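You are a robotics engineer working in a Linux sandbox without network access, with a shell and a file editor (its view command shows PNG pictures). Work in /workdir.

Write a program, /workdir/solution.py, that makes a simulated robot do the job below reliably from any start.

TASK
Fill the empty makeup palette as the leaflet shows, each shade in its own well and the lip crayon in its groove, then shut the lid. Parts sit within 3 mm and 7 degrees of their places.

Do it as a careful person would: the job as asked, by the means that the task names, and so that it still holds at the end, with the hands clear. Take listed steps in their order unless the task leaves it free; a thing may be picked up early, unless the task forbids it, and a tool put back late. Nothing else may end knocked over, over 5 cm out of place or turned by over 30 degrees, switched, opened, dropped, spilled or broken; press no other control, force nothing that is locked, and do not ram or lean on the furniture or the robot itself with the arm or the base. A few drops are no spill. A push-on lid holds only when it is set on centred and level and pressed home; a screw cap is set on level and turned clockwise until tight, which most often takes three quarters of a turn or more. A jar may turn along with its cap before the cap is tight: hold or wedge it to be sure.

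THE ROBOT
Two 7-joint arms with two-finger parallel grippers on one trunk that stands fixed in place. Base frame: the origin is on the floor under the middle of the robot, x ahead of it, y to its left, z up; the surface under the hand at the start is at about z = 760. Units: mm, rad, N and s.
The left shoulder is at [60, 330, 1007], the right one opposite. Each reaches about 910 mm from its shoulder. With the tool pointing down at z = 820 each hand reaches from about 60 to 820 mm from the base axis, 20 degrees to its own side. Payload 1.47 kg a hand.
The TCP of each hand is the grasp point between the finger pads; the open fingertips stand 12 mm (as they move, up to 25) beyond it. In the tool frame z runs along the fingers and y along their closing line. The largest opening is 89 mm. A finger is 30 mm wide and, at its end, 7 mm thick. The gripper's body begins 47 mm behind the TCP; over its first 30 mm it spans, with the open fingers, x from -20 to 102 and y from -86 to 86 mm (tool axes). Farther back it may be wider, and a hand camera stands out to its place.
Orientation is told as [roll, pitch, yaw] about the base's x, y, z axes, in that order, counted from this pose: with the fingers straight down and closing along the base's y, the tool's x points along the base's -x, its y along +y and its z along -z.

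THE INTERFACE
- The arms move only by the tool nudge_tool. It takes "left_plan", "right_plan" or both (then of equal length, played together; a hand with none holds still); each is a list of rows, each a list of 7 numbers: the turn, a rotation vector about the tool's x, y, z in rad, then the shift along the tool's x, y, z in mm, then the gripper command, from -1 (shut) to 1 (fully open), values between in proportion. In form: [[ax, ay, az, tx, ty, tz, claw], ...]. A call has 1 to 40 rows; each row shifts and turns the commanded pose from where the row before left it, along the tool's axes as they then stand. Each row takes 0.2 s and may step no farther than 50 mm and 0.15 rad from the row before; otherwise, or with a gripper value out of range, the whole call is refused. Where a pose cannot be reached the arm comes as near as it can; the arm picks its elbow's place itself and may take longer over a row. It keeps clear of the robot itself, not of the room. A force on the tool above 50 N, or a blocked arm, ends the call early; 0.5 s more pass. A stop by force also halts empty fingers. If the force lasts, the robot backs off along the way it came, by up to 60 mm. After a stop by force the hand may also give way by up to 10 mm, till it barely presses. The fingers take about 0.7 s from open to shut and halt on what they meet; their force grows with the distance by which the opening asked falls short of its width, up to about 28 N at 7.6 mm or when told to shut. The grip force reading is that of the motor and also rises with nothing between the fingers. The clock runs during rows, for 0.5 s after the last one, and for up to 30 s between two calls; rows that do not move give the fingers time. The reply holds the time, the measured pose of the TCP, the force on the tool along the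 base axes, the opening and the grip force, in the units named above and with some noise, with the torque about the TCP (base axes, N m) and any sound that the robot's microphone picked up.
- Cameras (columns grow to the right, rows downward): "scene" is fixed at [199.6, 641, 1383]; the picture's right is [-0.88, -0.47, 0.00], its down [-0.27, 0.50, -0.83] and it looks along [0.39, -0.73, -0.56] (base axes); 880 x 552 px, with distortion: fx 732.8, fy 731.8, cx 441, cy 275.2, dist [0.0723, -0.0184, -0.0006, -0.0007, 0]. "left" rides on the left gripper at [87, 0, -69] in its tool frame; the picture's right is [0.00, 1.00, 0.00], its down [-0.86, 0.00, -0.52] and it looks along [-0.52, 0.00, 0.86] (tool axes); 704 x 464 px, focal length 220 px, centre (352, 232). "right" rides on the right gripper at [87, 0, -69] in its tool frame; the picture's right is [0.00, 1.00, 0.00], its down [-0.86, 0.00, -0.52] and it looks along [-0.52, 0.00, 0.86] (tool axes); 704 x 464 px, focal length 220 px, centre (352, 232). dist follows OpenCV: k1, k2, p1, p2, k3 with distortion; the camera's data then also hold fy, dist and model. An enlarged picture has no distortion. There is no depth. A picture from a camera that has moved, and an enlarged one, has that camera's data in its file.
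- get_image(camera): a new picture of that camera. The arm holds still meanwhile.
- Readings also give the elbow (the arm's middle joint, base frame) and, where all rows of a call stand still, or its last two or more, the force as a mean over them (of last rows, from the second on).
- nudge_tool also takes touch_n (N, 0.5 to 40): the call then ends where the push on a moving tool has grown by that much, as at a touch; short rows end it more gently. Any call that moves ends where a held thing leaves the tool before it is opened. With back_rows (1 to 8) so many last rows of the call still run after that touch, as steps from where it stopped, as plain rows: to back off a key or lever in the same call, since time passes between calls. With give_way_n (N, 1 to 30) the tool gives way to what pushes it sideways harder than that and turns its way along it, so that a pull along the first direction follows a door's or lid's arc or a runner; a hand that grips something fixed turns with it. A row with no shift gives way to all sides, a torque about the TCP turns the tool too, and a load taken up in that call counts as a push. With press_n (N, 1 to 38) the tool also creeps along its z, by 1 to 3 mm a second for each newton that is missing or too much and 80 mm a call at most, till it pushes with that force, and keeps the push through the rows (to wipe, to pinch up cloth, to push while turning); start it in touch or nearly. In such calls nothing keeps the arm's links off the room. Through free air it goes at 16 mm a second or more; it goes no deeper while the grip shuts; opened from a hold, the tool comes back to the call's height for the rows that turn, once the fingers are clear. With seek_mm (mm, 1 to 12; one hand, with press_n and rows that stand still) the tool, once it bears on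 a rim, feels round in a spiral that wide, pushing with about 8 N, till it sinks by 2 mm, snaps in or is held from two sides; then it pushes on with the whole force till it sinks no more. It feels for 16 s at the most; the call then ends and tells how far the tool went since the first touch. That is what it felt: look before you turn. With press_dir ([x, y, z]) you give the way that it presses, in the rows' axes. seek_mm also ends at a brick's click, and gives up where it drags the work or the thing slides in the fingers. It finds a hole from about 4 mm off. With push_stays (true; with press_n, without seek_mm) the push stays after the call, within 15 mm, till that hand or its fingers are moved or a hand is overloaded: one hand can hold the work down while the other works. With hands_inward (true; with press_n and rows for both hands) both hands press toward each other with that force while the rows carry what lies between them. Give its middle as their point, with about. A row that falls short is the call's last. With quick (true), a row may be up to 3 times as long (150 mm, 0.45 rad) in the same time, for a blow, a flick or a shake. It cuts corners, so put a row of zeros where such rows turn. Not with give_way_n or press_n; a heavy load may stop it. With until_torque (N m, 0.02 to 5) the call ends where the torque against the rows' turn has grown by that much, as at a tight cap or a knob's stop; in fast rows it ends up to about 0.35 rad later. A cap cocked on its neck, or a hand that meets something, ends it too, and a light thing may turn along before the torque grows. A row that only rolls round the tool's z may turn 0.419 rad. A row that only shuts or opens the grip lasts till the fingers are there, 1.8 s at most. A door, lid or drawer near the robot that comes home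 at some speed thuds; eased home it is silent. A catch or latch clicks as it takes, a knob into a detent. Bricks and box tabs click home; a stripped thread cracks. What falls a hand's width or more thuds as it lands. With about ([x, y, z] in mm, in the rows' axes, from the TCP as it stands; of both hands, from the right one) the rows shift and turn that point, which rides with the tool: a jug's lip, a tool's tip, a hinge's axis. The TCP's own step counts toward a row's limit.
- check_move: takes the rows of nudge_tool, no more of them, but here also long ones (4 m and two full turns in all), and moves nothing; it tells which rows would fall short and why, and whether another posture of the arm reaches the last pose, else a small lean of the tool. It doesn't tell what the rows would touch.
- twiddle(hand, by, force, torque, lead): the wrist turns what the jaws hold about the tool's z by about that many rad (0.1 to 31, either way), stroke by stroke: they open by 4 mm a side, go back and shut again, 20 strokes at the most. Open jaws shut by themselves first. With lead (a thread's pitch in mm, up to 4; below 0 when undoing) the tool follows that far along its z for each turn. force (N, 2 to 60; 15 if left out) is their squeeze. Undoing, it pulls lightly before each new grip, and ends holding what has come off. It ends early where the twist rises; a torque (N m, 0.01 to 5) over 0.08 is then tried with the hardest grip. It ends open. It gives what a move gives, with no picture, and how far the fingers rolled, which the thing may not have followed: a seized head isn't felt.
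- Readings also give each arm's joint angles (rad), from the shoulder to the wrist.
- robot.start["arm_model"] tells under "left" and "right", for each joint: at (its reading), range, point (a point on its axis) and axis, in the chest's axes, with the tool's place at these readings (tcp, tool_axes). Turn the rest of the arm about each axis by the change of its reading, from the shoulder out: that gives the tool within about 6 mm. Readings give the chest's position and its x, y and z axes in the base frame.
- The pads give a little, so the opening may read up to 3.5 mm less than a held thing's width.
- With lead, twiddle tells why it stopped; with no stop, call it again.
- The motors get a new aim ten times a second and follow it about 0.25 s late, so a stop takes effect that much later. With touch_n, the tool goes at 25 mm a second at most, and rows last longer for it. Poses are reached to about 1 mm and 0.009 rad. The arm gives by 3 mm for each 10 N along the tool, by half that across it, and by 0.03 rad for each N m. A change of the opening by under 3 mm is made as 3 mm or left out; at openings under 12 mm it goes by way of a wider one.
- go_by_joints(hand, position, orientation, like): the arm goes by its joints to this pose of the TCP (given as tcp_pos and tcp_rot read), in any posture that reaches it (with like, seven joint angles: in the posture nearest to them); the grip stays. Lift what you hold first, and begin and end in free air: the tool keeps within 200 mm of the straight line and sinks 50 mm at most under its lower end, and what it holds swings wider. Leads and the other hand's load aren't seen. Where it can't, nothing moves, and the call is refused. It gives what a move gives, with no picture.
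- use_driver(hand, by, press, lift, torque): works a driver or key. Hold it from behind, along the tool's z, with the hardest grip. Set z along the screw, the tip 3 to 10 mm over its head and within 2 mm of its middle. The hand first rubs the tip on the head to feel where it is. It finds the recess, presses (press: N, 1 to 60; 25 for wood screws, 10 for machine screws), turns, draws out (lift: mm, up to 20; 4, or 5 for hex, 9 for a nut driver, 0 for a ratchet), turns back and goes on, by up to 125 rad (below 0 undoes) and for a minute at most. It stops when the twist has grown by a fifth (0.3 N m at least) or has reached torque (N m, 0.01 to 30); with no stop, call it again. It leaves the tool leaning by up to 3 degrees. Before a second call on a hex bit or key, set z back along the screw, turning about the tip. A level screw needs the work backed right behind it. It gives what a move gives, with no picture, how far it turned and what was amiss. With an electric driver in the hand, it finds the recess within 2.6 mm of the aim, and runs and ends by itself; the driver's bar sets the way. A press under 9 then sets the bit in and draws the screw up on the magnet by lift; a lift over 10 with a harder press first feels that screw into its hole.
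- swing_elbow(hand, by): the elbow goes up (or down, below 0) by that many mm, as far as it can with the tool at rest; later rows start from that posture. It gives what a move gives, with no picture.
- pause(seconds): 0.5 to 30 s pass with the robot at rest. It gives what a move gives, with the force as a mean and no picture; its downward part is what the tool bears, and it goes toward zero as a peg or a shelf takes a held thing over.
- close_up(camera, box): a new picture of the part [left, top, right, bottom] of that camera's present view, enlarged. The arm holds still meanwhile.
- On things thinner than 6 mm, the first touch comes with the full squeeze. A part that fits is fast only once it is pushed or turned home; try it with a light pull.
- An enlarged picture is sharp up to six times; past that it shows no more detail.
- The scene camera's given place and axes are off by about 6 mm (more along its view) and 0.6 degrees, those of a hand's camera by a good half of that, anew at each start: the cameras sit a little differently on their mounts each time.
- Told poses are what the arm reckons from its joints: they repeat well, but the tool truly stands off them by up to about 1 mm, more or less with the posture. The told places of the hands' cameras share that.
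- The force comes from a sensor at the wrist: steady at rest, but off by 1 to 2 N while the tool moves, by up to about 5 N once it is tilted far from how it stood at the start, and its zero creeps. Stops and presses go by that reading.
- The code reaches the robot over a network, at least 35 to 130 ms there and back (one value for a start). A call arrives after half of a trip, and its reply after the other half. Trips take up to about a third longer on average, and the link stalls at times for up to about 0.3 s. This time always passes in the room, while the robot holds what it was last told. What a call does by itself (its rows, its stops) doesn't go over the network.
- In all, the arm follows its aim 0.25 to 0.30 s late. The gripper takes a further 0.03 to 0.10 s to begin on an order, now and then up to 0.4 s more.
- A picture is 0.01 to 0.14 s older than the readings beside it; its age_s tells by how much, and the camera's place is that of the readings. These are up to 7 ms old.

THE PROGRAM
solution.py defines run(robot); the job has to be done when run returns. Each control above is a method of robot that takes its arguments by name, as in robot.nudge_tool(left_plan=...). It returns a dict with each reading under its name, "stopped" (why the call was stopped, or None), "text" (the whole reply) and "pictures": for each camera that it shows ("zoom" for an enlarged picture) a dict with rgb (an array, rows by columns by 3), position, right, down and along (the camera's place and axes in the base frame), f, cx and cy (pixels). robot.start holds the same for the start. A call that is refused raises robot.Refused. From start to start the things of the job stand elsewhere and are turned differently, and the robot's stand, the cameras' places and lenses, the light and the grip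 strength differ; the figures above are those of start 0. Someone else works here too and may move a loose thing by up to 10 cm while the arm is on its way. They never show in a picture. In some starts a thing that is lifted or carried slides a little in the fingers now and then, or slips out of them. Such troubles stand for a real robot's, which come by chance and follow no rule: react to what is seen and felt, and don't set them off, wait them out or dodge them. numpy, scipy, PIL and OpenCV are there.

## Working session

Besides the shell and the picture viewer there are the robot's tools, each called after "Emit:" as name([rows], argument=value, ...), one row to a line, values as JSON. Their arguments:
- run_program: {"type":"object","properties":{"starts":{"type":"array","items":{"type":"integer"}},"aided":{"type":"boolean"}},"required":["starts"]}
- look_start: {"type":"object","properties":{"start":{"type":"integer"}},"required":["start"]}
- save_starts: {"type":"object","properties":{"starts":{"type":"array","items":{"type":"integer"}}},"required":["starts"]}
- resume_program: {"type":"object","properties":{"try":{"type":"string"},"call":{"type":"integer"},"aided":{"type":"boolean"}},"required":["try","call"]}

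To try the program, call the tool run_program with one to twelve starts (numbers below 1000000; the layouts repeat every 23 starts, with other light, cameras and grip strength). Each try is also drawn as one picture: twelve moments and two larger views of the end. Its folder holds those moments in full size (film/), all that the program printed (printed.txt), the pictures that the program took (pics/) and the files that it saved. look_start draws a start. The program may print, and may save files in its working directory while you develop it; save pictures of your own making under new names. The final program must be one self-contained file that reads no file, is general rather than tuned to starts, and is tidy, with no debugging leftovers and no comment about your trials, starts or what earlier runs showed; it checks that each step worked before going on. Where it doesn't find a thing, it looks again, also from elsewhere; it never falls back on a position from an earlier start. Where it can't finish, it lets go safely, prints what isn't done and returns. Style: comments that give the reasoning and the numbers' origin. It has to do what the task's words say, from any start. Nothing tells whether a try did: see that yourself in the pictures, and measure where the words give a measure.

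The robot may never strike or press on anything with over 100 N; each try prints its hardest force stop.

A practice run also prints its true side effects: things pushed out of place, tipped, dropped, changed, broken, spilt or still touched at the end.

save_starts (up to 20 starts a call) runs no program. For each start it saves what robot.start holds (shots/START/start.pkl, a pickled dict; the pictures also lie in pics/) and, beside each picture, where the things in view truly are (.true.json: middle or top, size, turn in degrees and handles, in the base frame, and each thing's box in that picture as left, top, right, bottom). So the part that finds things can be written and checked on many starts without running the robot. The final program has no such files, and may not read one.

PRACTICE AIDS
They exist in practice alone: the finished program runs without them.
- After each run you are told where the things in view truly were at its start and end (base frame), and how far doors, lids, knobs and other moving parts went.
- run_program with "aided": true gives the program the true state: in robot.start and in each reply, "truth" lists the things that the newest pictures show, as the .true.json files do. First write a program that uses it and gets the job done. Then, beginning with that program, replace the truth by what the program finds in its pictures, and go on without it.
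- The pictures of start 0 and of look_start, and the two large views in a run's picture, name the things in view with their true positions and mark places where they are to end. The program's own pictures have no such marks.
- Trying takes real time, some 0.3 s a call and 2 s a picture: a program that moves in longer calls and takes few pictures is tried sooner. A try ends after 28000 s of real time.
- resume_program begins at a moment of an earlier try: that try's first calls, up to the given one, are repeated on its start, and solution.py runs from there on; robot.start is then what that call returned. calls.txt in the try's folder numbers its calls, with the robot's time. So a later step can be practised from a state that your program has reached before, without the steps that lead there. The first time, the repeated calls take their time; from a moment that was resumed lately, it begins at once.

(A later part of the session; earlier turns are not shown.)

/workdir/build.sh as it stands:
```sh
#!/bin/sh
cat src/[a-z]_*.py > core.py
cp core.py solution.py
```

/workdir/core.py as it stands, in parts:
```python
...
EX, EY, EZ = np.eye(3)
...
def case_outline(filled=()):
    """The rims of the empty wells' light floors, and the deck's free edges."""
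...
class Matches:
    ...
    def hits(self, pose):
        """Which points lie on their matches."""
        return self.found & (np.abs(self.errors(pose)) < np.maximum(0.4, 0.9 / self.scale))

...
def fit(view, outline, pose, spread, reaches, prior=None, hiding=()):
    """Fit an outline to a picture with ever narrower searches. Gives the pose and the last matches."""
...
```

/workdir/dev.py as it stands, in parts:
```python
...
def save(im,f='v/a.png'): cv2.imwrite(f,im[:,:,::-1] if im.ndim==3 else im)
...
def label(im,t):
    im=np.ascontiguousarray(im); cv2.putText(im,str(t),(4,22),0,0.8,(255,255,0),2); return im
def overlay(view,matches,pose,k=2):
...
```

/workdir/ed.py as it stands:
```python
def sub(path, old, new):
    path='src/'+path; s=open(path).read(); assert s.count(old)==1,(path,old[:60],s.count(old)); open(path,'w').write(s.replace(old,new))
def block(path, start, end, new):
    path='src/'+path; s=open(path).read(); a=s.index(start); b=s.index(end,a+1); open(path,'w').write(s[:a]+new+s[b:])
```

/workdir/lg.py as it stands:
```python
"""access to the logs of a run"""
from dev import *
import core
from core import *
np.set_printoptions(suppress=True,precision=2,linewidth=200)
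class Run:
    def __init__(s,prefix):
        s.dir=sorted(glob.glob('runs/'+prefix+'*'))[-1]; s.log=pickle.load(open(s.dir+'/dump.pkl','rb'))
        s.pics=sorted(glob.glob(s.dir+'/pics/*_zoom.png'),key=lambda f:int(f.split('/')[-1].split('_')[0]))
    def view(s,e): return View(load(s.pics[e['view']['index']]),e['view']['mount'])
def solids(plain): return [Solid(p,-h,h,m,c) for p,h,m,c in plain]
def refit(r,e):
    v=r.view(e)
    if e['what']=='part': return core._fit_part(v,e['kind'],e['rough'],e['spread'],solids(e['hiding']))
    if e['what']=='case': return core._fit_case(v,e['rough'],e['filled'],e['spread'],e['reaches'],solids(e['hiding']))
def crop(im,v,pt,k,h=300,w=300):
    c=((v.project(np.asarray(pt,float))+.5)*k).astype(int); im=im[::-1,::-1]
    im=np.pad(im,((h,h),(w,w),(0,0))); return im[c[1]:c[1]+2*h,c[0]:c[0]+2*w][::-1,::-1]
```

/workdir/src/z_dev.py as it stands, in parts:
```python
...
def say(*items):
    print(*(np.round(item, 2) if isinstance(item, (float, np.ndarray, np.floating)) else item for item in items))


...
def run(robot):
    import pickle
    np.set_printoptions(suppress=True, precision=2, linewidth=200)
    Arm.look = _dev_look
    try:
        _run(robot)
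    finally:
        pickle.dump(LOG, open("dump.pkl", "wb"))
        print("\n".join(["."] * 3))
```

Emit:
run_program(starts=[0,1,2,3,5,6])

```text
start 0: the program ran to its end; ended at 1184 s after 811 calls; force stops 0; side effects: none; picture: runs/023_start0/film.png
truly, at the start (base frame, mm): refill case middle [637.0, -20.0, 773.0], turned -90.0 degrees; eyeshadow refill middle [731.0, -293.0, 773.0], turned -73.0 degrees; eyeshadow refill middle [468.0, 165.0, 773.0], turned 78.0 degrees; eyeshadow refill middle [528.0, -147.0, 773.0], turned 82.0 degrees; eyeshadow refill middle [474.0, 98.0, 773.0], turned 76.0 degrees; eyeshadow refill middle [538.0, 15.0, 773.0], turned -64.0 degrees; eyeshadow refill middle [570.0, 242.0, 773.0], turned 41.0 degrees; eyeshadow refill middle [668.0, 156.0, 773.0], turned -16.0 degrees; eyeshadow refill middle [721.0, -218.0, 773.0], turned -157.0 degrees; blush refill middle [664.0, 268.0, 769.0], turned -123.0 degrees; blush refill middle [458.0, -115.0, 771.0], turned -6.0 degrees; lip crayon middle [534.0, -250.0, 773.0], turned -24.0 degrees; project board middle [602.0, -20.0, 765.0], turned -90.0 degrees; refill case lid middle [746.0, -20.0, 833.0], turned to 120.0 degrees (shut 0.0, open 120.0)
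truly, at the end (base frame, mm): refill case middle [637.0, -20.0, 773.0], turned -90.0 degrees; eyeshadow refill middle [533.0, 48.0, 773.0], turned 0.0 degrees; eyeshadow refill middle [671.0, 26.0, 781.0], turned 0.0 degrees; eyeshadow refill middle [672.0, -16.0, 781.0], turned 180.0 degrees; eyeshadow refill middle [672.0, -58.0, 781.0], turned 0.0 degrees; eyeshadow refill middle [626.0, 68.0, 781.0], turned -90.0 degrees; eyeshadow refill middle [626.0, 27.0, 781.0], turned 0.0 degrees; eyeshadow refill middle [625.0, -16.0, 781.0], turned 0.0 degrees; eyeshadow refill middle [626.0, -58.0, 781.0], turned 180.0 degrees; blush refill middle [672.0, -105.0, 781.0], turned 147.0 degrees; blush refill middle [626.0, -105.0, 781.0], turned -5.0 degrees; lip crayon middle [590.0, 5.0, 781.0], turned -90.0 degrees; bangle middle [643.0, 413.0, 765.0], turned -77.0 degrees; swatch card middle [765.0, -460.0, 760.0], turned -84.0 degrees
truly, parts that move: refill case lid turns from 0 (shut) to 120 (open) degrees: 120 at the start, 120 to 120 on the way, 120 at the end; mirror light knob turns from 0 (shut) to 120 (open) degrees: 0 at the start, 0 to 0 on the way, 0 at the end; mirror head turns from 0 (shut) to 180 (open) degrees: 0 at the start, 0 to 0 on the way, 0 at the end
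4] [ 0.11 -0.06] False 950.5 999.1
  direct 1.09 left 42.0
  take left [541.33 -13.3  773.19] change [0.61 0.15 0.35] [ 1.2   0.35 -0.31] 3.0
  held [ 0.21 -1.16 -1.07] [-1.37 -0.11  0.04] 2.9
   case [-0.29 -0.45  0.16] [ 0.03 -0.01 -0.07]
   in [0.18 0.32 0.37] drop 0.0
   case [-0.18  0.39  0.3 ] [ 0.02 -0.02 -0.01]
  seat [-0.16 -0.41  0.54] 0.53 3.0
well 2 [531.96 -92.75 770.86] [ 0.11 -0.06] False 1022.6 1002.2
  direct 1.29 right 42.0
  take right [532.92 -92.9  772.87] change [0.23 0.89 2.04] [2.13 2.38 0.25] 3.0
  held [ 0.83 -0.41  0.56] [-0.08  0.07  0.06] 2.97
   case [ 0.84 -0.33  0.  ] [0.01 0.02 0.13]
   in [ 0.43 -0.    0.39] drop 0.0
   case [ 1.43 -0.37 -0.03] [-0.04  0.01  0.83]
  seat [ 0.17 -1.25  0.71] 0.08 3.0
well 3 [ 486.1  -129.18  773.15] [ 0.04 -0.01] False 1028.9 1052.6
  direct 1.27 right 42.0
  take right [ 488.36 -130.1   772.59] change [ 0.92  2.28 -0.49] [ 1.85  0.09 -0.06] 3.0
  held [ 0.55 -0.23  0.89] [ 0.02  0.05 -0.05] 2.86
   case [ 0.22 -0.13  0.  ] [ 0.    0.   -0.62]
   in [-0.29  0.14  5.51] drop 0.01
   stir [-0.29  0.34  0.11] [-1.2, 0.8, 2.9]
TROUBLE the palette isn't where it was
  lid seen 120.0 0.88
well 3 [672.81 -58.85 780.55] [ 0.04 -0.04] False 1028.9 1086.0
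   case [-0.42  0.41  0.53] [ 0.   -0.03  0.24]
  seat [ 0.28  0.82 -1.01] 0.25 3.0
   case [-0.02  0.19  0.02] [-0.01  0.   -0.45]
  seat [ 0.03 -1.03 -0.9 ] 7.84 2.69
   case [1.39 0.4  0.04] [ 0.05 -0.02 -0.92]
  seat [ 0.88  0.12 -1.84] 0.37 3.0
   case [-1.16 -0.18  0.97] [0.1  0.12 1.09]
  seat [-0.52 -0.54 -2.61] 0.52 2.9
   case [-0.11 -0.28  0.44] [0.03 0.01 0.09]
  seat [ 1.03 -0.19 -2.23] 1.1 3.0
TROUBLE the palette isn't where it was
  lid seen 119.75 0.87
   case [-0.34 -0.11  0.12] [-0.01  0.    0.15]
  seat [-0.48  0.15 -1.04] 0.59 3.0
   case [-0.02 -0.27  0.55] [-0.    0.16 -0.26]
  seat [-1.07 -0.26  1.16] 0.02 2.76
   case [ 1.52  0.34 -0.15] [ 0.04 -0.02 -0.88]
  seat [-0.45 -2.07 -0.36] 0.29 3.0
   case [-1.15 -0.37  0.32] [-0.03 -0.01  0.89]
  seat [-0.12  0.79 -1.97] 0.51 3.0
   case [ 0.79 -0.3   0.06] [-0.05 -0.01  1.07]
  seat [ 0.43 -0.99 -0.42] 0.97 3.0
   case [-0.97  0.31  0.22] [-0.02  0.06 -1.09]
  seat [-1.4  -0.45 -2.29] 1.56 2.93
   case [0.16 0.1  0.59] [-0.03  0.12  0.2 ]
  seat [-0.49 -0.44 -2.18] 0.77 3.0
   case [-0.36  0.14  0.15] [-0.01  0.06  0.02]
  seat [ 1.08 -0.32 -2.2 ] 0.65 2.95
Not done: wells [0, 4, 8] aren't filled, and the lid is left open (the last trouble: the palette isn't where it was).
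.
.
.

start 1: the program ran to its end; ended at 701 s after 443 calls; force stops 0; side effects: none; picture: runs/023_start1/film.png
truly, at the start (base frame, mm): refill case middle [712.0, -55.0, 773.0], turned 89.0 degrees; eyeshadow refill middle [773.0, -347.0, 771.0], turned -54.0 degrees; eyeshadow refill middle [579.0, 70.0, 773.0], turned 146.0 degrees; eyeshadow refill middle [541.0, -282.0, 773.0], turned 40.0 degrees; eyeshadow refill middle [600.0, 220.0, 767.0], turned -74.0 degrees; eyeshadow refill middle [597.0, -344.0, 772.0], turned -149.0 degrees; eyeshadow refill middle [567.0, 154.0, 773.0], turned -117.0 degrees; eyeshadow refill middle [667.0, 142.0, 773.0], turned 88.0 degrees; eyeshadow refill middle [543.0, -218.0, 773.0], turned -49.0 degrees; blush refill middle [719.0, 168.0, 773.0], turned -11.0 degrees; blush refill middle [621.0, -273.0, 773.0], turned -76.0 degrees; lip crayon middle [525.0, -37.0, 773.0], turned -75.0 degrees; refill case lid middle [603.0, -53.0, 833.0], turned to 120.0 degrees (shut 0.0, open 120.0); project board middle [652.0, -70.0, 765.0], turned -90.0 degrees; bangle middle [677.0, 310.0, 765.0], turned -89.0 degrees
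truly, at the end (base frame, mm): refill case middle [713.0, -55.0, 773.0], turned 89.0 degrees; eyeshadow refill middle [677.0, -142.0, 781.0], turned -1.0 degrees; eyeshadow refill middle [678.0, -101.0, 781.0], turned 179.0 degrees; eyeshadow refill middle [679.0, -58.0, 781.0], turned -1.0 degrees; eyeshadow refill middle [679.0, -16.0, 781.0], turned -91.0 degrees; eyeshadow refill middle [724.0, -143.0, 781.0], turned -91.0 degrees; eyeshadow refill middle [724.0, -101.0, 781.0], turned 179.0 degrees; eyeshadow refill middle [724.0, -59.0, 781.0], turned 89.0 degrees; eyeshadow refill middle [725.0, -18.0, 781.0], turned -2.0 degrees; blush refill middle [680.0, 30.0, 781.0], turned -12.0 degrees; blush refill middle [726.0, 30.0, 781.0], turned -76.0 degrees; lip crayon middle [760.0, -81.0, 781.0], turned -91.0 degrees; bangle middle [677.0, 310.0, 765.0], turned -89.0 degrees
truly, parts that move: refill case lid turns from 0 (shut) to 120 (open) degrees: 120 at the start, -0 to 120 on the way, -0 at the end; mirror light knob turns from 0 (shut) to 120 (open) degrees: 0 at the start, 0 to 0 on the way, 0 at the end; mirror head turns from 0 (shut) to 180 (open) degrees: 0 at the start, 0 to 0 on the way, 0 at the end
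3 -274.47  772.99] [ 0.08 -0.07] False 477.4 454.0
  direct 3.89 right 48.0
  take right [ 620.92 -273.29  773.76] change [ 1.22 -0.23  0.79] [-0.84 -0.25 -0.  ] 3.0
  held [ 0.25  0.12 -0.57] [0.63 0.24 0.  ] 2.96
   case [-0.32  0.07  0.26] [-0.04  0.01  0.07]
   in [0.3  0.16 0.39] drop 0.0
   case [ 0.05 -0.23  0.17] [-0.    0.02 -0.01]
  seat [-0.11  0.44 -0.1 ] 0.51 3.0
well 10 [525.12 -38.04 772.4 ] [0. 0.] False 482.3 505.4
  direct 8.15 right 26.0
  by spot 8.15 right [ 553.1  -255.13  773.  ]
  take right [525.26 -37.28 773.06] change [0.54 0.69 0.51] [ 0.19 -0.   -0.04] 2.62
  held [-0.07 -0.87  1.41] [ 0.43  0.   -0.04] 2.57
   case [0.29 1.38 0.7 ] [-0.14  0.04  0.46]
TROUBLE the part has slid too far in the fingers
  down [-1.1  0.8 -0.6] [0.6, 0.2, 0.5]
  lid seen 120.25 0.76
well 10 [525.12 -37.25 773.06] [0. 0.] False 482.3 570.1
  direct 7.73 right 26.0
  by spot 7.73 right [ 553.33 -256.24  773.  ]
  take right [525.31 -36.75 773.3 ] change [0.38 0.43 0.12] [-0.19 -0.   -0.08] 2.65
  held [-0.23  0.34  0.58] [ 0.01 -0.    0.11] 2.54
   case [0.36 0.18 0.85] [-0.18  0.07  0.41]
   in [-0.24  0.14  5.21] drop 4.84
   stir [ 0.16 -0.06  3.41] [0.0, 0.0, 3.7]
   case [-0.75 -2.41  0.04] [-0.01 -0.   -0.4 ]
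  seat [ 0.18 -2.18  0.38] 0.16 2.72
   case [0.32 2.12 0.  ] [-0.03 -0.01 -0.02]
  seat [ 0.34 -0.19  0.68] 0.41 3.0
   case [0.05 0.21 0.4 ] [-0.06  0.03  0.06]
  seat [ 0.46 -0.58 -0.31] 0.31 3.0
   case [ 0.13 -0.22  0.87] [ 0.01 -0.07 -0.06]
  seat [ 0.45 -1.05 -1.23] 0.71 2.91
   case [-0.19 -0.29  0.23] [ 0.08 -0.01 -0.09]
  seat [-0.01 -0.41 -0.72] 0.72 3.0
   case [0.18 0.65 0.  ] [-0.02 -0.01  0.1 ]
  seat [ 0.31 -0.68 -0.47] 1.26 3.0
   case [-0.23  0.02  0.  ] [-0.01 -0.   -0.  ]
  seat [ 0.26 -0.27 -0.06] 0.39 3.0
   case [ 0.32 -0.01  0.63] [-0.01  0.05 -0.  ]
  seat [-0.49 -0.18 -0.63] 0.41 3.0
   case [-0.4  -0.69  0.  ] [ 0.04 -0.03 -0.02]
  seat [ 0.36 -0.59 -0.21] 0.47 3.0
   case [ 0.47 -0.31 -0.  ] [ 0.11 -0.02 -0.01]
  seat [-0.57 -0.93 -0.58] 0.27 3.0
   case [-0.01  0.09 -0.  ] [ 0.06 -0.01 -0.03]
  seat [-0.2 -0.3  0.1] 0.4 3.0
   case [-0.12  1.15  0.  ] [ 0.   -0.    0.07]
  seat [-0.   -0.07  1.1 ] 0.01 3.0
lid right [536.58 -54.3  885.29   0.     0.12  -0.21] [740.82 -57.1  849.02   0.     0.12  -0.21]
  swung None [-0.1, 0.1, -0.4]
  touch 6.44 [0.3, 0.1, 1.0] False
  press 6 5.34 [-1.4, -0.6, 4.1] False
    ['heard: click'] 690.7
  press 12 0.94 [-2.4, -1.1, 6.9] True
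  touch 1.54 [-0.2, 0.0, 0.3] True
.
.
.

start 2: the program ran to its end; ended at 1849 s after 1289 calls; force stops 0; side effects: none; picture: runs/023_start2/film.png
truly, at the start (base frame, mm): refill case middle [537.0, 80.0, 773.0], turned -90.0 degrees; eyeshadow refill middle [478.0, -176.0, 773.0], turned -173.0 degrees; eyeshadow refill middle [466.0, 292.0, 773.0], turned -127.0 degrees; eyeshadow refill middle [528.0, -142.0, 773.0], turned -47.0 degrees; eyeshadow refill middle [380.0, 234.0, 773.0], turned -65.0 degrees; eyeshadow refill middle [607.0, -139.0, 773.0], turned 98.0 degrees; eyeshadow refill middle [538.0, 300.0, 773.0], turned 0.0 degrees; eyeshadow refill middle [397.0, 138.0, 773.0], turned 83.0 degrees; eyeshadow refill middle [419.0, -6.0, 773.0], turned 25.0 degrees; blush refill middle [560.0, 366.0, 770.0], turned -135.0 degrees; blush refill middle [372.0, 73.0, 773.0], turned -105.0 degrees; lip crayon middle [371.0, -110.0, 773.0], turned -123.0 degrees; project board middle [502.0, 80.0, 765.0], turned -90.0 degrees; refill case lid middle [646.0, 80.0, 833.0], turned to 120.0 degrees (shut 0.0, open 120.0); bangle middle [575.0, 458.0, 765.0], turned -72.0 degrees; swatch card middle [665.0, -360.0, 760.0], turned -84.0 degrees
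truly, at the end (base frame, mm): refill case middle [537.0, 79.0, 773.0], turned -90.0 degrees; eyeshadow refill middle [572.0, 167.0, 781.0], turned -180.0 degrees; eyeshadow refill middle [572.0, 125.0, 781.0], turned -179.0 degrees; eyeshadow refill middle [419.0, 7.0, 773.0], turned -90.0 degrees; eyeshadow refill middle [573.0, 41.0, 781.0], turned -90.0 degrees; eyeshadow refill middle [527.0, 168.0, 781.0], turned 90.0 degrees; eyeshadow refill middle [526.0, 125.0, 781.0], turned 0.0 degrees; eyeshadow refill middle [526.0, 83.0, 781.0], turned 90.0 degrees; eyeshadow refill middle [527.0, 41.0, 781.0], turned 0.0 degrees; blush refill middle [572.0, -6.0, 781.0], turned 149.0 degrees; blush refill middle [526.0, -6.0, 781.0], turned -104.0 degrees; lip crayon middle [491.0, 105.0, 781.0], turned -90.0 degrees; bangle middle [575.0, 458.0, 765.0], turned -72.0 degrees; swatch card middle [665.0, -360.0, 760.0], turned -84.0 degrees; brush washing bowl middle [701.0, 473.0, 789.0], turned 2.0 degrees; palette lid middle [695.0, -465.0, 771.0], turned to -0.0 degrees (shut 0.0, open 135.0)
truly, parts that move: refill case lid turns from 0 (shut) to 120 (open) degrees: 120 at the start, 120 to 120 on the way, 120 at the end; palette lid turns from 0 (shut) to 135 (open) degrees: -0 at the start, -0 to -0 on the way, -0 at the end; mirror light knob turns from 0 (shut) to 120 (open) degrees: 0 at the start, 0 to 0 on the way, 0 at the end; mirror head turns from 0 (shut) to 180 (open) degrees: 0 at the start, 0 to 0 on the way, 0 at the end
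.22] [ 0.   -0.07] False 1353.3 1348.0
TROUBLE the palette isn't where it was
  lid seen 119.25 0.88
well 5 [526.84 125.67 779.22] [ 0.   -0.07] False 1380.1 1373.9
TROUBLE the palette isn't where it was
  lid seen 119.5 0.83
well 5 [526.84 125.67 779.22] [ 0.   -0.07] False 1405.9 1400.8
TROUBLE the palette isn't where it was
  lid seen 120.0 0.86
well 5 [526.84 125.67 779.22] [ 0.   -0.07] False 1436.5 1431.4
TROUBLE the palette isn't where it was
  lid seen 119.75 0.86
well 5 [526.84 125.67 779.22] [ 0.   -0.07] False 1462.3 1457.1
TROUBLE the palette isn't where it was
  lid seen 121.0 0.88
short [591.89 167.62 965.     0.     0.    -0.  ] [-1.79  0.38 -5.8   0.   -0.   -0.  ] [0.489, 0.291, -0.22, 1.702, 0.068, 1.154, -2.89]
TROUBLE the left arm fell short
  lid seen 119.5 0.82
well 5 [526.84 125.67 779.22] [ 0.   -0.07] False 1506.0 1502.0
TROUBLE the palette isn't where it was
  lid seen 119.75 0.83
well 5 [526.84 125.67 779.22] [ 0.   -0.07] False 1526.8 1524.2
TROUBLE the palette isn't where it was
  lid seen 120.0 0.85
well 6 [526.63  83.41 778.89] [-0.02  0.13] False 1546.5 1543.7
TROUBLE the palette isn't where it was
  lid seen 119.75 0.88
well 6 [526.63  83.41 778.89] [-0.02  0.13] False 1563.5 1559.6
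TROUBLE the palette isn't where it was
  lid seen 119.75 0.84
well 6 [526.63  83.41 778.89] [-0.02  0.13] False 1584.2 1580.3
TROUBLE the palette isn't where it was
  lid seen 119.5 0.85
well 6 [526.63  83.41 778.89] [-0.02  0.13] False 1607.3 1604.7
TROUBLE the palette isn't where it was
  lid seen 119.75 0.87
well 6 [526.63  83.41 778.89] [-0.02  0.13] False 1635.4 1630.3
TROUBLE the palette isn't where it was
  lid seen 119.25 0.82
well 6 [526.63  83.41 778.89] [-0.02  0.13] False 1663.5 1658.4
TROUBLE the palette isn't where it was
  lid seen 119.75 0.86
well 6 [526.63  83.41 778.89] [-0.02  0.13] False 1696.8 1691.6
TROUBLE the palette isn't where it was
  lid seen 120.5 0.88
well 6 [526.63  83.41 778.89] [-0.02  0.13] False 1722.4 1717.3
TROUBLE the palette isn't where it was
  lid seen 120.0 0.89
TROUBLE the palette isn't where it was
  lid seen 120.5 0.65
   case [3.69 2.53 0.01] [ 0.02  0.03 -1.67]
  seat [ 0.69  0.1  -0.21] 0.37 3.0
TROUBLE the palette isn't where it was
  lid seen 121.25 0.81
TROUBLE the palette isn't where it was
  lid seen 121.25 0.8
TROUBLE the palette isn't where it was
Not done: wells [0, 1, 2, 3, 4, 5, 6, 7, 9, 10] aren't filled, and the lid is left open (the last trouble: the palette isn't where it was).
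.
.
.

start 3: the program ran to its end; ended at 1400 s after 942 calls; force stops 0; side effects: none; picture: runs/023_start3/film.png
truly, at the start (base frame, mm): refill case middle [637.0, 30.0, 773.0], turned -90.0 degrees; eyeshadow refill middle [457.0, -83.0, 771.0], turned 58.0 degrees; eyeshadow refill middle [461.0, 209.0, 772.0], turned -117.0 degrees; eyeshadow refill middle [587.0, -259.0, 770.0], turned 38.0 degrees; eyeshadow refill middle [641.0, 218.0, 773.0], turned -1.0 degrees; eyeshadow refill middle [484.0, -132.0, 773.0], turned -89.0 degrees; eyeshadow refill middle [502.0, 271.0, 773.0], turned -82.0 degrees; eyeshadow refill middle [680.0, 278.0, 773.0], turned -112.0 degrees; eyeshadow refill middle [521.0, -211.0, 773.0], turned -138.0 degrees; blush refill middle [531.0, 174.0, 773.0], turned 167.0 degrees; blush refill middle [715.0, -134.0, 773.0], turned 7.0 degrees; lip crayon middle [475.0, 94.0, 773.0], turned -93.0 degrees; project board middle [602.0, 30.0, 765.0], turned -90.0 degrees; bangle middle [640.0, 452.0, 765.0], turned -68.0 degrees
truly, at the end (base frame, mm): refill case middle [638.0, 29.0, 773.0], turned -90.0 degrees; eyeshadow refill middle [673.0, 118.0, 781.0], turned 0.0 degrees; eyeshadow refill middle [672.0, 75.0, 781.0], turned 90.0 degrees; eyeshadow refill middle [672.0, 33.0, 781.0], turned 90.0 degrees; eyeshadow refill middle [672.0, -9.0, 781.0], turned -90.0 degrees; eyeshadow refill middle [627.0, 117.0, 781.0], turned -90.0 degrees; eyeshadow refill middle [627.0, 75.0, 781.0], turned -90.0 degrees; eyeshadow refill middle [627.0, 33.0, 781.0], turned -90.0 degrees; eyeshadow refill middle [627.0, -9.0, 781.0], turned 180.0 degrees; blush refill middle [672.0, -56.0, 781.0], turned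 167.0 degrees; blush refill middle [627.0, -56.0, 781.0], turned 98.0 degrees; lip crayon middle [592.0, 55.0, 781.0], turned -90.0 degrees; bangle middle [640.0, 452.0, 765.0], turned -68.0 degrees; swatch card middle [765.0, -410.0, 760.0], turned -84.0 degrees
truly, parts that move: refill case lid turns from 0 (shut) to 120 (open) degrees: 120 at the start, 120 to 120 on the way, 120 at the end; mirror light knob turns from 0 (shut) to 120 (open) degrees: 0 at the start, 0 to 0 on the way, 0 at the end; mirror head turns from 0 (shut) to 180 (open) degrees: 0 at the start, 0 to 0 on the way, 0 at the end; palette lid turns from 0 (shut) to 135 (open) degrees: -0 at the start, -0 to -0 on the way, -0 at the end
 fell short
  lid seen 122.0 0.69
well 2 [672.84  33.43 780.71] [ 0.12 -0.07] False 889.0 885.9
TROUBLE the palette isn't where it was
  lid seen 122.0 0.72
well 2 [672.84  33.43 780.71] [ 0.12 -0.07] False 908.0 905.0
TROUBLE the palette isn't where it was
  lid seen 121.75 0.72
well 2 [672.84  33.43 780.71] [ 0.12 -0.07] False 929.5 926.5
TROUBLE the palette isn't where it was
  lid seen 121.5 0.7
well 2 [672.84  33.43 780.71] [ 0.12 -0.07] False 951.0 946.8
TROUBLE the palette isn't where it was
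  lid seen 122.25 0.74
well 2 [672.84  33.43 780.71] [ 0.12 -0.07] False 977.3 971.7
TROUBLE the palette isn't where it was
  lid seen 121.5 0.7
well 2 [672.84  33.43 780.71] [ 0.12 -0.07] False 1001.2 995.7
TROUBLE the palette isn't where it was
  lid seen 121.5 0.72
well 2 [672.84  33.43 780.71] [ 0.12 -0.07] False 1032.7 1026.0
TROUBLE the palette isn't where it was
  lid seen 121.25 0.71
well 2 [672.84  33.43 780.71] [ 0.12 -0.07] False 1063.7 1058.2
TROUBLE the palette isn't where it was
  lid seen 122.25 0.73
well 3 [672.79  -9.09 782.79] [ 0.05 -0.05] False 1091.2 1085.7
TROUBLE the palette isn't where it was
  lid seen 121.5 0.68
well 3 [672.79  -9.09 782.79] [ 0.05 -0.05] False 1120.1 1114.6
TROUBLE the palette isn't where it was
  lid seen 121.25 0.72
well 3 [672.79  -9.09 782.79] [ 0.05 -0.05] False 1149.9 1143.2
TROUBLE the palette isn't where it was
  lid seen 122.0 0.75
well 3 [672.79  -9.09 782.79] [ 0.05 -0.05] False 1181.0 1175.5
TROUBLE the palette isn't where it was
  lid seen 121.75 0.72
well 3 [672.79  -9.09 782.79] [ 0.05 -0.05] False 1212.5 1207.0
TROUBLE the palette isn't where it was
  lid seen 122.25 0.7
well 3 [672.79  -9.09 782.79] [ 0.05 -0.05] False 1242.5 1235.8
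TROUBLE the palette isn't where it was
  lid seen 122.25 0.69
well 3 [672.79  -9.09 782.79] [ 0.05 -0.05] False 1274.0 1268.5
TROUBLE the palette isn't where it was
  lid seen 122.25 0.7
well 3 [672.79  -9.09 782.79] [ 0.05 -0.05] False 1305.5 1300.0
TROUBLE the palette isn't where it was
  lid seen 122.0 0.69
TROUBLE the palette isn't where it was
  lid seen 121.25 0.76
TROUBLE the palette isn't where it was
short [ 617.04   29.78 1000.      0.      0.     -0.  ] [-5.74  0.82 -2.5  -0.01 -0.    0.  ] [0.4, 0.567, 0.147, 1.18, -0.075, 1.401, -2.62]
TROUBLE the left arm fell short
  lid seen 120.5 0.76
TROUBLE the palette isn't where it was
Not done: wells [0, 1, 2, 3, 4, 5, 6] aren't filled, and the lid is left open (the last trouble: the palette isn't where it was).
.
.
.

start 5: the program ran to its end; ended at 1326 s after 1037 calls; force stops 0; side effects: none; picture: runs/023_start5/film.png
truly, at the start (base frame, mm): refill case middle [537.0, -70.0, 773.0], turned -90.0 degrees; eyeshadow refill middle [372.0, -250.0, 773.0], turned 174.0 degrees; eyeshadow refill middle [420.0, -5.0, 773.0], turned 155.0 degrees; eyeshadow refill middle [463.0, -359.0, 767.0], turned -8.0 degrees; eyeshadow refill middle [560.0, 129.0, 773.0], turned 87.0 degrees; eyeshadow refill middle [604.0, -324.0, 773.0], turned 101.0 degrees; eyeshadow refill middle [472.0, 220.0, 767.0], turned 77.0 degrees; eyeshadow refill middle [412.0, 161.0, 773.0], turned -123.0 degrees; eyeshadow refill middle [444.0, -291.0, 773.0], turned 95.0 degrees; blush refill middle [578.0, 188.0, 773.0], turned -163.0 degrees; blush refill middle [551.0, -245.0, 773.0], turned -11.0 degrees; lip crayon middle [368.0, 38.0, 773.0], turned -78.0 degrees; project board middle [502.0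, -70.0, 765.0], turned -90.0 degrees; refill case lid middle [646.0, -70.0, 833.0], turned to 120.0 degrees (shut 0.0, open 120.0); bangle middle [554.0, 342.0, 765.0], turned -82.0 degrees
truly, at the end (base frame, mm): refill case middle [537.0, -70.0, 773.0], turned -90.0 degrees; eyeshadow refill middle [571.0, 18.0, 781.0], turned 180.0 degrees; eyeshadow refill middle [572.0, -24.0, 781.0], turned 180.0 degrees; eyeshadow refill middle [571.0, -67.0, 781.0], turned 90.0 degrees; eyeshadow refill middle [571.0, -108.0, 781.0], turned 90.0 degrees; eyeshadow refill middle [526.0, 18.0, 781.0], turned 90.0 degrees; eyeshadow refill middle [526.0, -25.0, 781.0], turned 90.0 degrees; eyeshadow refill middle [526.0, -67.0, 781.0], turned -91.0 degrees; eyeshadow refill middle [525.0, -109.0, 781.0], turned 90.0 degrees; blush refill middle [571.0, -156.0, 781.0], turned -178.0 degrees; blush refill middle [526.0, -155.0, 781.0], turned -11.0 degrees; lip crayon middle [491.0, -45.0, 781.0], turned -90.0 degrees; bangle middle [554.0, 342.0, 765.0], turned -82.0 degrees; swatch card middle [665.0, -510.0, 760.0], turned -84.0 degrees; brush washing bowl middle [700.0, 319.0, 789.0], turned -8.0 degrees; palette lid middle [695.0, -615.0, 771.0], turned to -0.0 degrees (shut 0.0, open 135.0)
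truly, parts that move: refill case lid turns from 0 (shut) to 120 (open) degrees: 120 at the start, 120 to 120 on the way, 120 at the end; palette lid turns from 0 (shut) to 135 (open) degrees: -0 at the start, -0 to -0 on the way, -0 at the end; mirror light knob turns from 0 (shut) to 120 (open) degrees: 0 at the start, 0 to 0 on the way, 0 at the end
isn't where it was
  lid seen 120.5 0.91
well 8 [ 571.04 -155.94  781.1 ] [0.12 0.11] False 787.0 997.6
TROUBLE the palette isn't where it was
  lid seen 121.25 0.86
well 8 [ 571.18 -156.05  781.01] [0.12 0.11] False 787.0 1014.6
TROUBLE the palette isn't where it was
  lid seen 121.0 0.88
well 8 [ 571.07 -155.92  781.  ] [0.12 0.11] False 787.0 1031.5
TROUBLE the palette isn't where it was
  lid seen 120.25 0.87
well 8 [ 571.06 -155.9   780.83] [0.12 0.11] False 787.0 1048.5
TROUBLE the palette isn't where it was
  lid seen 120.25 0.83
well 8 [ 570.84 -155.82  781.07] [0.12 0.11] False 787.0 1065.5
TROUBLE the palette isn't where it was
  lid seen 120.75 0.87
well 8 [ 571.02 -156.01  780.98] [0.12 0.11] False 787.0 1082.5
TROUBLE the palette isn't where it was
  lid seen 121.0 0.87
well 8 [ 571.07 -155.91  780.87] [0.12 0.11] False 787.0 1099.6
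TROUBLE the palette isn't where it was
  lid seen 120.75 0.92
well 9 [ 525.96 -155.32  779.76] [ 0.07 -0.05] False 787.0 1116.7
TROUBLE the palette isn't where it was
  lid seen 121.25 0.87
well 9 [ 525.96 -155.32  779.76] [ 0.07 -0.05] False 787.0 1133.6
TROUBLE the palette isn't where it was
  lid seen 120.75 0.91
well 9 [ 525.96 -155.32  779.76] [ 0.07 -0.05] False 787.0 1150.7
TROUBLE the palette isn't where it was
  lid seen 120.75 0.86
well 9 [ 525.96 -155.32  779.76] [ 0.07 -0.05] False 787.0 1167.8
TROUBLE the palette isn't where it was
  lid seen 120.5 0.89
well 9 [ 525.96 -155.32  779.76] [ 0.07 -0.05] False 787.0 1185.0
TROUBLE the palette isn't where it was
  lid seen 120.75 0.87
well 9 [ 525.96 -155.32  779.76] [ 0.07 -0.05] False 787.0 1202.1
TROUBLE the palette isn't where it was
  lid seen 120.75 0.92
well 9 [ 525.96 -155.32  779.76] [ 0.07 -0.05] False 787.0 1219.3
TROUBLE the palette isn't where it was
  lid seen 121.0 0.92
well 9 [ 525.96 -155.32  779.76] [ 0.07 -0.05] False 787.0 1236.5
TROUBLE the palette isn't where it was
  lid seen 121.25 0.9
TROUBLE the palette isn't where it was
  lid seen 121.5 0.91
TROUBLE the palette isn't where it was
  lid seen 121.5 0.92
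TROUBLE the palette isn't where it was
  lid seen 121.25 0.9
TROUBLE the palette isn't where it was
Not done: wells [1, 2, 3, 5, 7, 8, 9, 10] aren't filled, and the lid is left open (the last trouble: the palette isn't where it was).
short [ 400.   -440.   1020.     -0.85    0.      0.  ] [ 0.3  2.3  5.6  0.  -0.   0. ] [0.154, -0.447, -0.382, 2.267, -0.169, 1.299, -2.438]
TROUBLE the right arm fell short
  lid seen 122.75 0.8
.
.
.

start 6: the program ran to its end; ended at 801 s after 630 calls; force stops 0; side effects: none; picture: runs/023_start6/film.png
truly, at the start (base frame, mm): refill case middle [637.0, -120.0, 773.0], turned -90.0 degrees; eyeshadow refill middle [488.0, -354.0, 773.0], turned 145.0 degrees; eyeshadow refill middle [686.0, 73.0, 773.0], turned 11.0 degrees; eyeshadow refill middle [478.0, 24.0, 773.0], turned -100.0 degrees; eyeshadow refill middle [663.0, 135.0, 773.0], turned 102.0 degrees; eyeshadow refill middle [681.0, -363.0, 773.0], turned -48.0 degrees; eyeshadow refill middle [535.0, -178.0, 773.0], turned 13.0 degrees; eyeshadow refill middle [550.0, 87.0, 773.0], turned -106.0 degrees; eyeshadow refill middle [472.0, -252.0, 773.0], turned 97.0 degrees; blush refill middle [477.0, 141.0, 773.0], turned 105.0 degrees; blush refill middle [576.0, -398.0, 771.0], turned -159.0 degrees; lip crayon middle [526.0, -65.0, 773.0], turned 114.0 degrees; bangle middle [656.0, 240.0, 765.0], turned -123.0 degrees; project board middle [602.0, -120.0, 765.0], turned -90.0 degrees; refill case lid middle [746.0, -120.0, 833.0], turned to 120.0 degrees (shut 0.0, open 120.0)
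truly, at the end (base frame, mm): refill case middle [639.0, -119.0, 773.0], turned -90.0 degrees; eyeshadow refill middle [674.0, -31.0, 781.0], turned 180.0 degrees; eyeshadow refill middle [674.0, -73.0, 781.0], turned 0.0 degrees; eyeshadow refill middle [674.0, -116.0, 781.0], turned -92.0 degrees; eyeshadow refill middle [674.0, -158.0, 781.0], turned 90.0 degrees; eyeshadow refill middle [628.0, -31.0, 781.0], turned -89.0 degrees; eyeshadow refill middle [628.0, -74.0, 781.0], turned 1.0 degrees; eyeshadow refill middle [628.0, -115.0, 781.0], turned -90.0 degrees; eyeshadow refill middle [628.0, -158.0, 781.0], turned 89.0 degrees; blush refill middle [672.0, -205.0, 781.0], turned 106.0 degrees; blush refill middle [628.0, -204.0, 781.0], turned 171.0 degrees; lip crayon middle [593.0, -95.0, 781.0], turned 90.0 degrees; bangle middle [656.0, 240.0, 765.0], turned -123.0 degrees
truly, parts that move: refill case lid turns from 0 (shut) to 120 (open) degrees: 120 at the start, 120 to 120 on the way, 120 at the end; mirror light knob turns from 0 (shut) to 120 (open) degrees: 0 at the start, 0 to 0 on the way, 0 at the end; mirror head turns from 0 (shut) to 180 (open) degrees: 0 at the start, 0 to 0 on the way, 0 at the end; silver hair clip arm turns from 0 (shut) to 24 (open) degrees: -0 at the start, -0 to -0 on the way, -0 at the end
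09 -123.9   772.73] change [0.07 0.03 0.12] [0.02 0.07 0.12] 3.0
  held [ 0.08 -0.14 -0.43] [0.25 0.13 0.01] 2.81
   case [ 1.62  0.65 -0.01] [ 0.02 -0.   -2.13]
   in [0.11 0.13 5.92] drop 0.0
   stir [-0.69  0.13  0.02] [-3.1, -0.7, 2.5]
   case [-1.42 -0.92 -0.02] [ 0.   -0.    2.09]
  seat [ 0.11 -0.73  1.1 ] 0.23 3.0
well 3 [564.37  37.97 772.88] [ 0.05 -0.02] False 457.8 680.8
  direct 1.65 right 42.0
  take right [564.53  38.07 772.79] change [-0.1   0.16 -0.09] [-0.41  0.14  0.15] 3.0
  held [-0.18 -0.52  0.66] [-0.42  0.18 -0.05] 2.6
   case [ 2.13 -0.59  0.01] [0.   0.   0.19]
   in [ 0.21 -0.07  5.87] drop 0.0
   stir [-0.79  0.03 -0.13] [-2.2, -0.1, 1.6]
TROUBLE the palette isn't where it was
  lid seen 120.0 0.8
well 3 [ 674.66 -158.47  779.81] [ 0.05 -0.02] False 457.8 709.1
TROUBLE the palette isn't where it was
  lid seen 120.25 0.77
well 3 [ 674.24 -158.24  780.7 ] [ 0.05 -0.02] False 457.8 715.6
TROUBLE the palette isn't where it was
  lid seen 120.0 0.8
well 3 [ 674.22 -158.37  780.5 ] [ 0.05 -0.02] False 457.8 722.0
TROUBLE the palette isn't where it was
  lid seen 119.5 0.81
well 3 [ 674.38 -158.41  780.71] [ 0.05 -0.02] False 457.8 728.4
TROUBLE the palette isn't where it was
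  lid seen 120.0 0.77
well 3 [ 674.14 -158.18  781.43] [ 0.05 -0.03] False 457.8 734.8
TROUBLE the palette isn't where it was
  lid seen 120.0 0.78
well 3 [ 674.12 -158.31  781.04] [ 0.05 -0.03] False 457.8 741.5
TROUBLE the palette isn't where it was
  lid seen 120.25 0.78
well 3 [ 674.49 -158.53  780.48] [ 0.05 -0.03] False 457.8 747.9
TROUBLE the palette isn't where it was
  lid seen 120.0 0.79
   case [0.14 0.04 0.  ] [-0.    0.01 -0.13]
  seat [ 0.29  0.15 -1.74] 0.8 2.59
   case [-0.26  0.07  0.22] [-0.03  0.02  0.12]
  seat [-0.13 -1.42 -3.41] 1.69 2.94
   case [-0.02 -0.31  0.79] [0.04 0.1  0.05]
  seat [-1.37 -0.33 -1.42] 9.64 2.93
TROUBLE the palette isn't where it was
  lid seen 121.25 0.76
   case [3.64 0.25 0.26] [-0.08  0.04 -0.03]
  seat [ 1.14 -3.3  -0.08] 0.17 2.96
TROUBLE the palette isn't where it was
  lid seen 119.5 0.79
TROUBLE the palette isn't where it was
  lid seen 115.5 0.48
  lid seen 122.0 0.65
   case [-0.81 -1.94  0.25] [-0.01 -0.01  2.93]
  seat [-1.21  1.3   0.01] 0.57 3.0
   case [-1.29 -1.55  0.29] [-0.04 -0.07 -1.97]
  seat [-3.91 -0.7   0.3 ] 0.2 3.0
TROUBLE the palette isn't where it was
Not done: wells [1, 2, 3, 6, 7, 8, 9, 10] aren't filled, and the lid is left open (the last trouble: the palette isn't where it was).
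.
.
.
```

```bash
cd /workdir && python3 - <<'EOF'
from ed import *
sub('z_dev.py','''    print(*(np.round(item, 2) if isinstance(item, (float, np.ndarray, np.floating)) else item for item in items))
''','''    with open("say.txt", "a") as file:
        print(*(np.round(item, 2) if isinstance(item, (float, np.ndarray, np.floating)) else item for item in items), file=file)
''')
sub('z_dev.py','''        print("\\n".join(["."] * 3))
''','')
EOF
./build.sh; cat > t_f.py <<'EOF'
from lg import *
ims=[]
for s in (0,2,3,5,6):
    r=Run(f'023_start{s}')
    bad=[(i,e) for i,e in enumerate(r.log) if e['what']=='case' and e['result'] is None and 'track' in e['by']]
    print(s,len(bad),[(i,e['by'].split('/')[1][:5],len(e['filled'])) for i,e in bad[:4]])
    for i,e in bad[:1]+(bad[3:4] if s==6 else []):
        v=r.view(e)
        pose,m=fit(v,case_outline(e['filled']),e['rough'],e['spread'],e['reaches'],hiding=solids(e['hiding']))
        h=m.hits(pose); lw=np.abs(m.tangents@EY)>.7; print('  ',i,'hits',h.sum(),m.in_view.sum(),'len',(h&lw).sum(),(m.in_view&lw).sum(),'cross',(h&~lw).sum(),(m.in_view&~lw).sum())
        ims.append(cv2.resize(label(overlay(v,m,pose,1),f'{s} {i}'),None,fx=.75,fy=.75,interpolation=cv2.INTER_AREA))
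save(np.vstack([np.hstack(ims[:3]),np.hstack(ims[3:6])]))
EOF
python3 t_f.py
```

```text
0 13 [(117, 'check', 11), (121, 'check', 10), (125, 'check', 9), (129, 'check', 8)]
   117 hits 16 16 len 0 0 cross 16 16
2 53 [(93, 'check', 11), (103, 'check', 8), (107, 'check', 7), (111, 'check', 6)]
   93 hits 18 18 len 0 0 cross 18 18
3 38 [(75, 'check', 11), (79, 'check', 10), (83, 'check', 9), (87, 'check', 8)]
   75 hits 16 16 len 0 0 cross 16 16
5 48 [(79, 'measu', 10), (95, 'check', 11), (113, 'check', 10), (133, 'check', 8)]
   79 hits 16 20 len 4 4 cross 12 16
6 18 [(85, 'measu', 9), (103, 'check', 10), (107, 'check', 9), (111, 'check', 8)]
   85 hits 34 99 len 26 64 cross 8 35
   111 hits 34 118 len 23 67 cross 11 51
```

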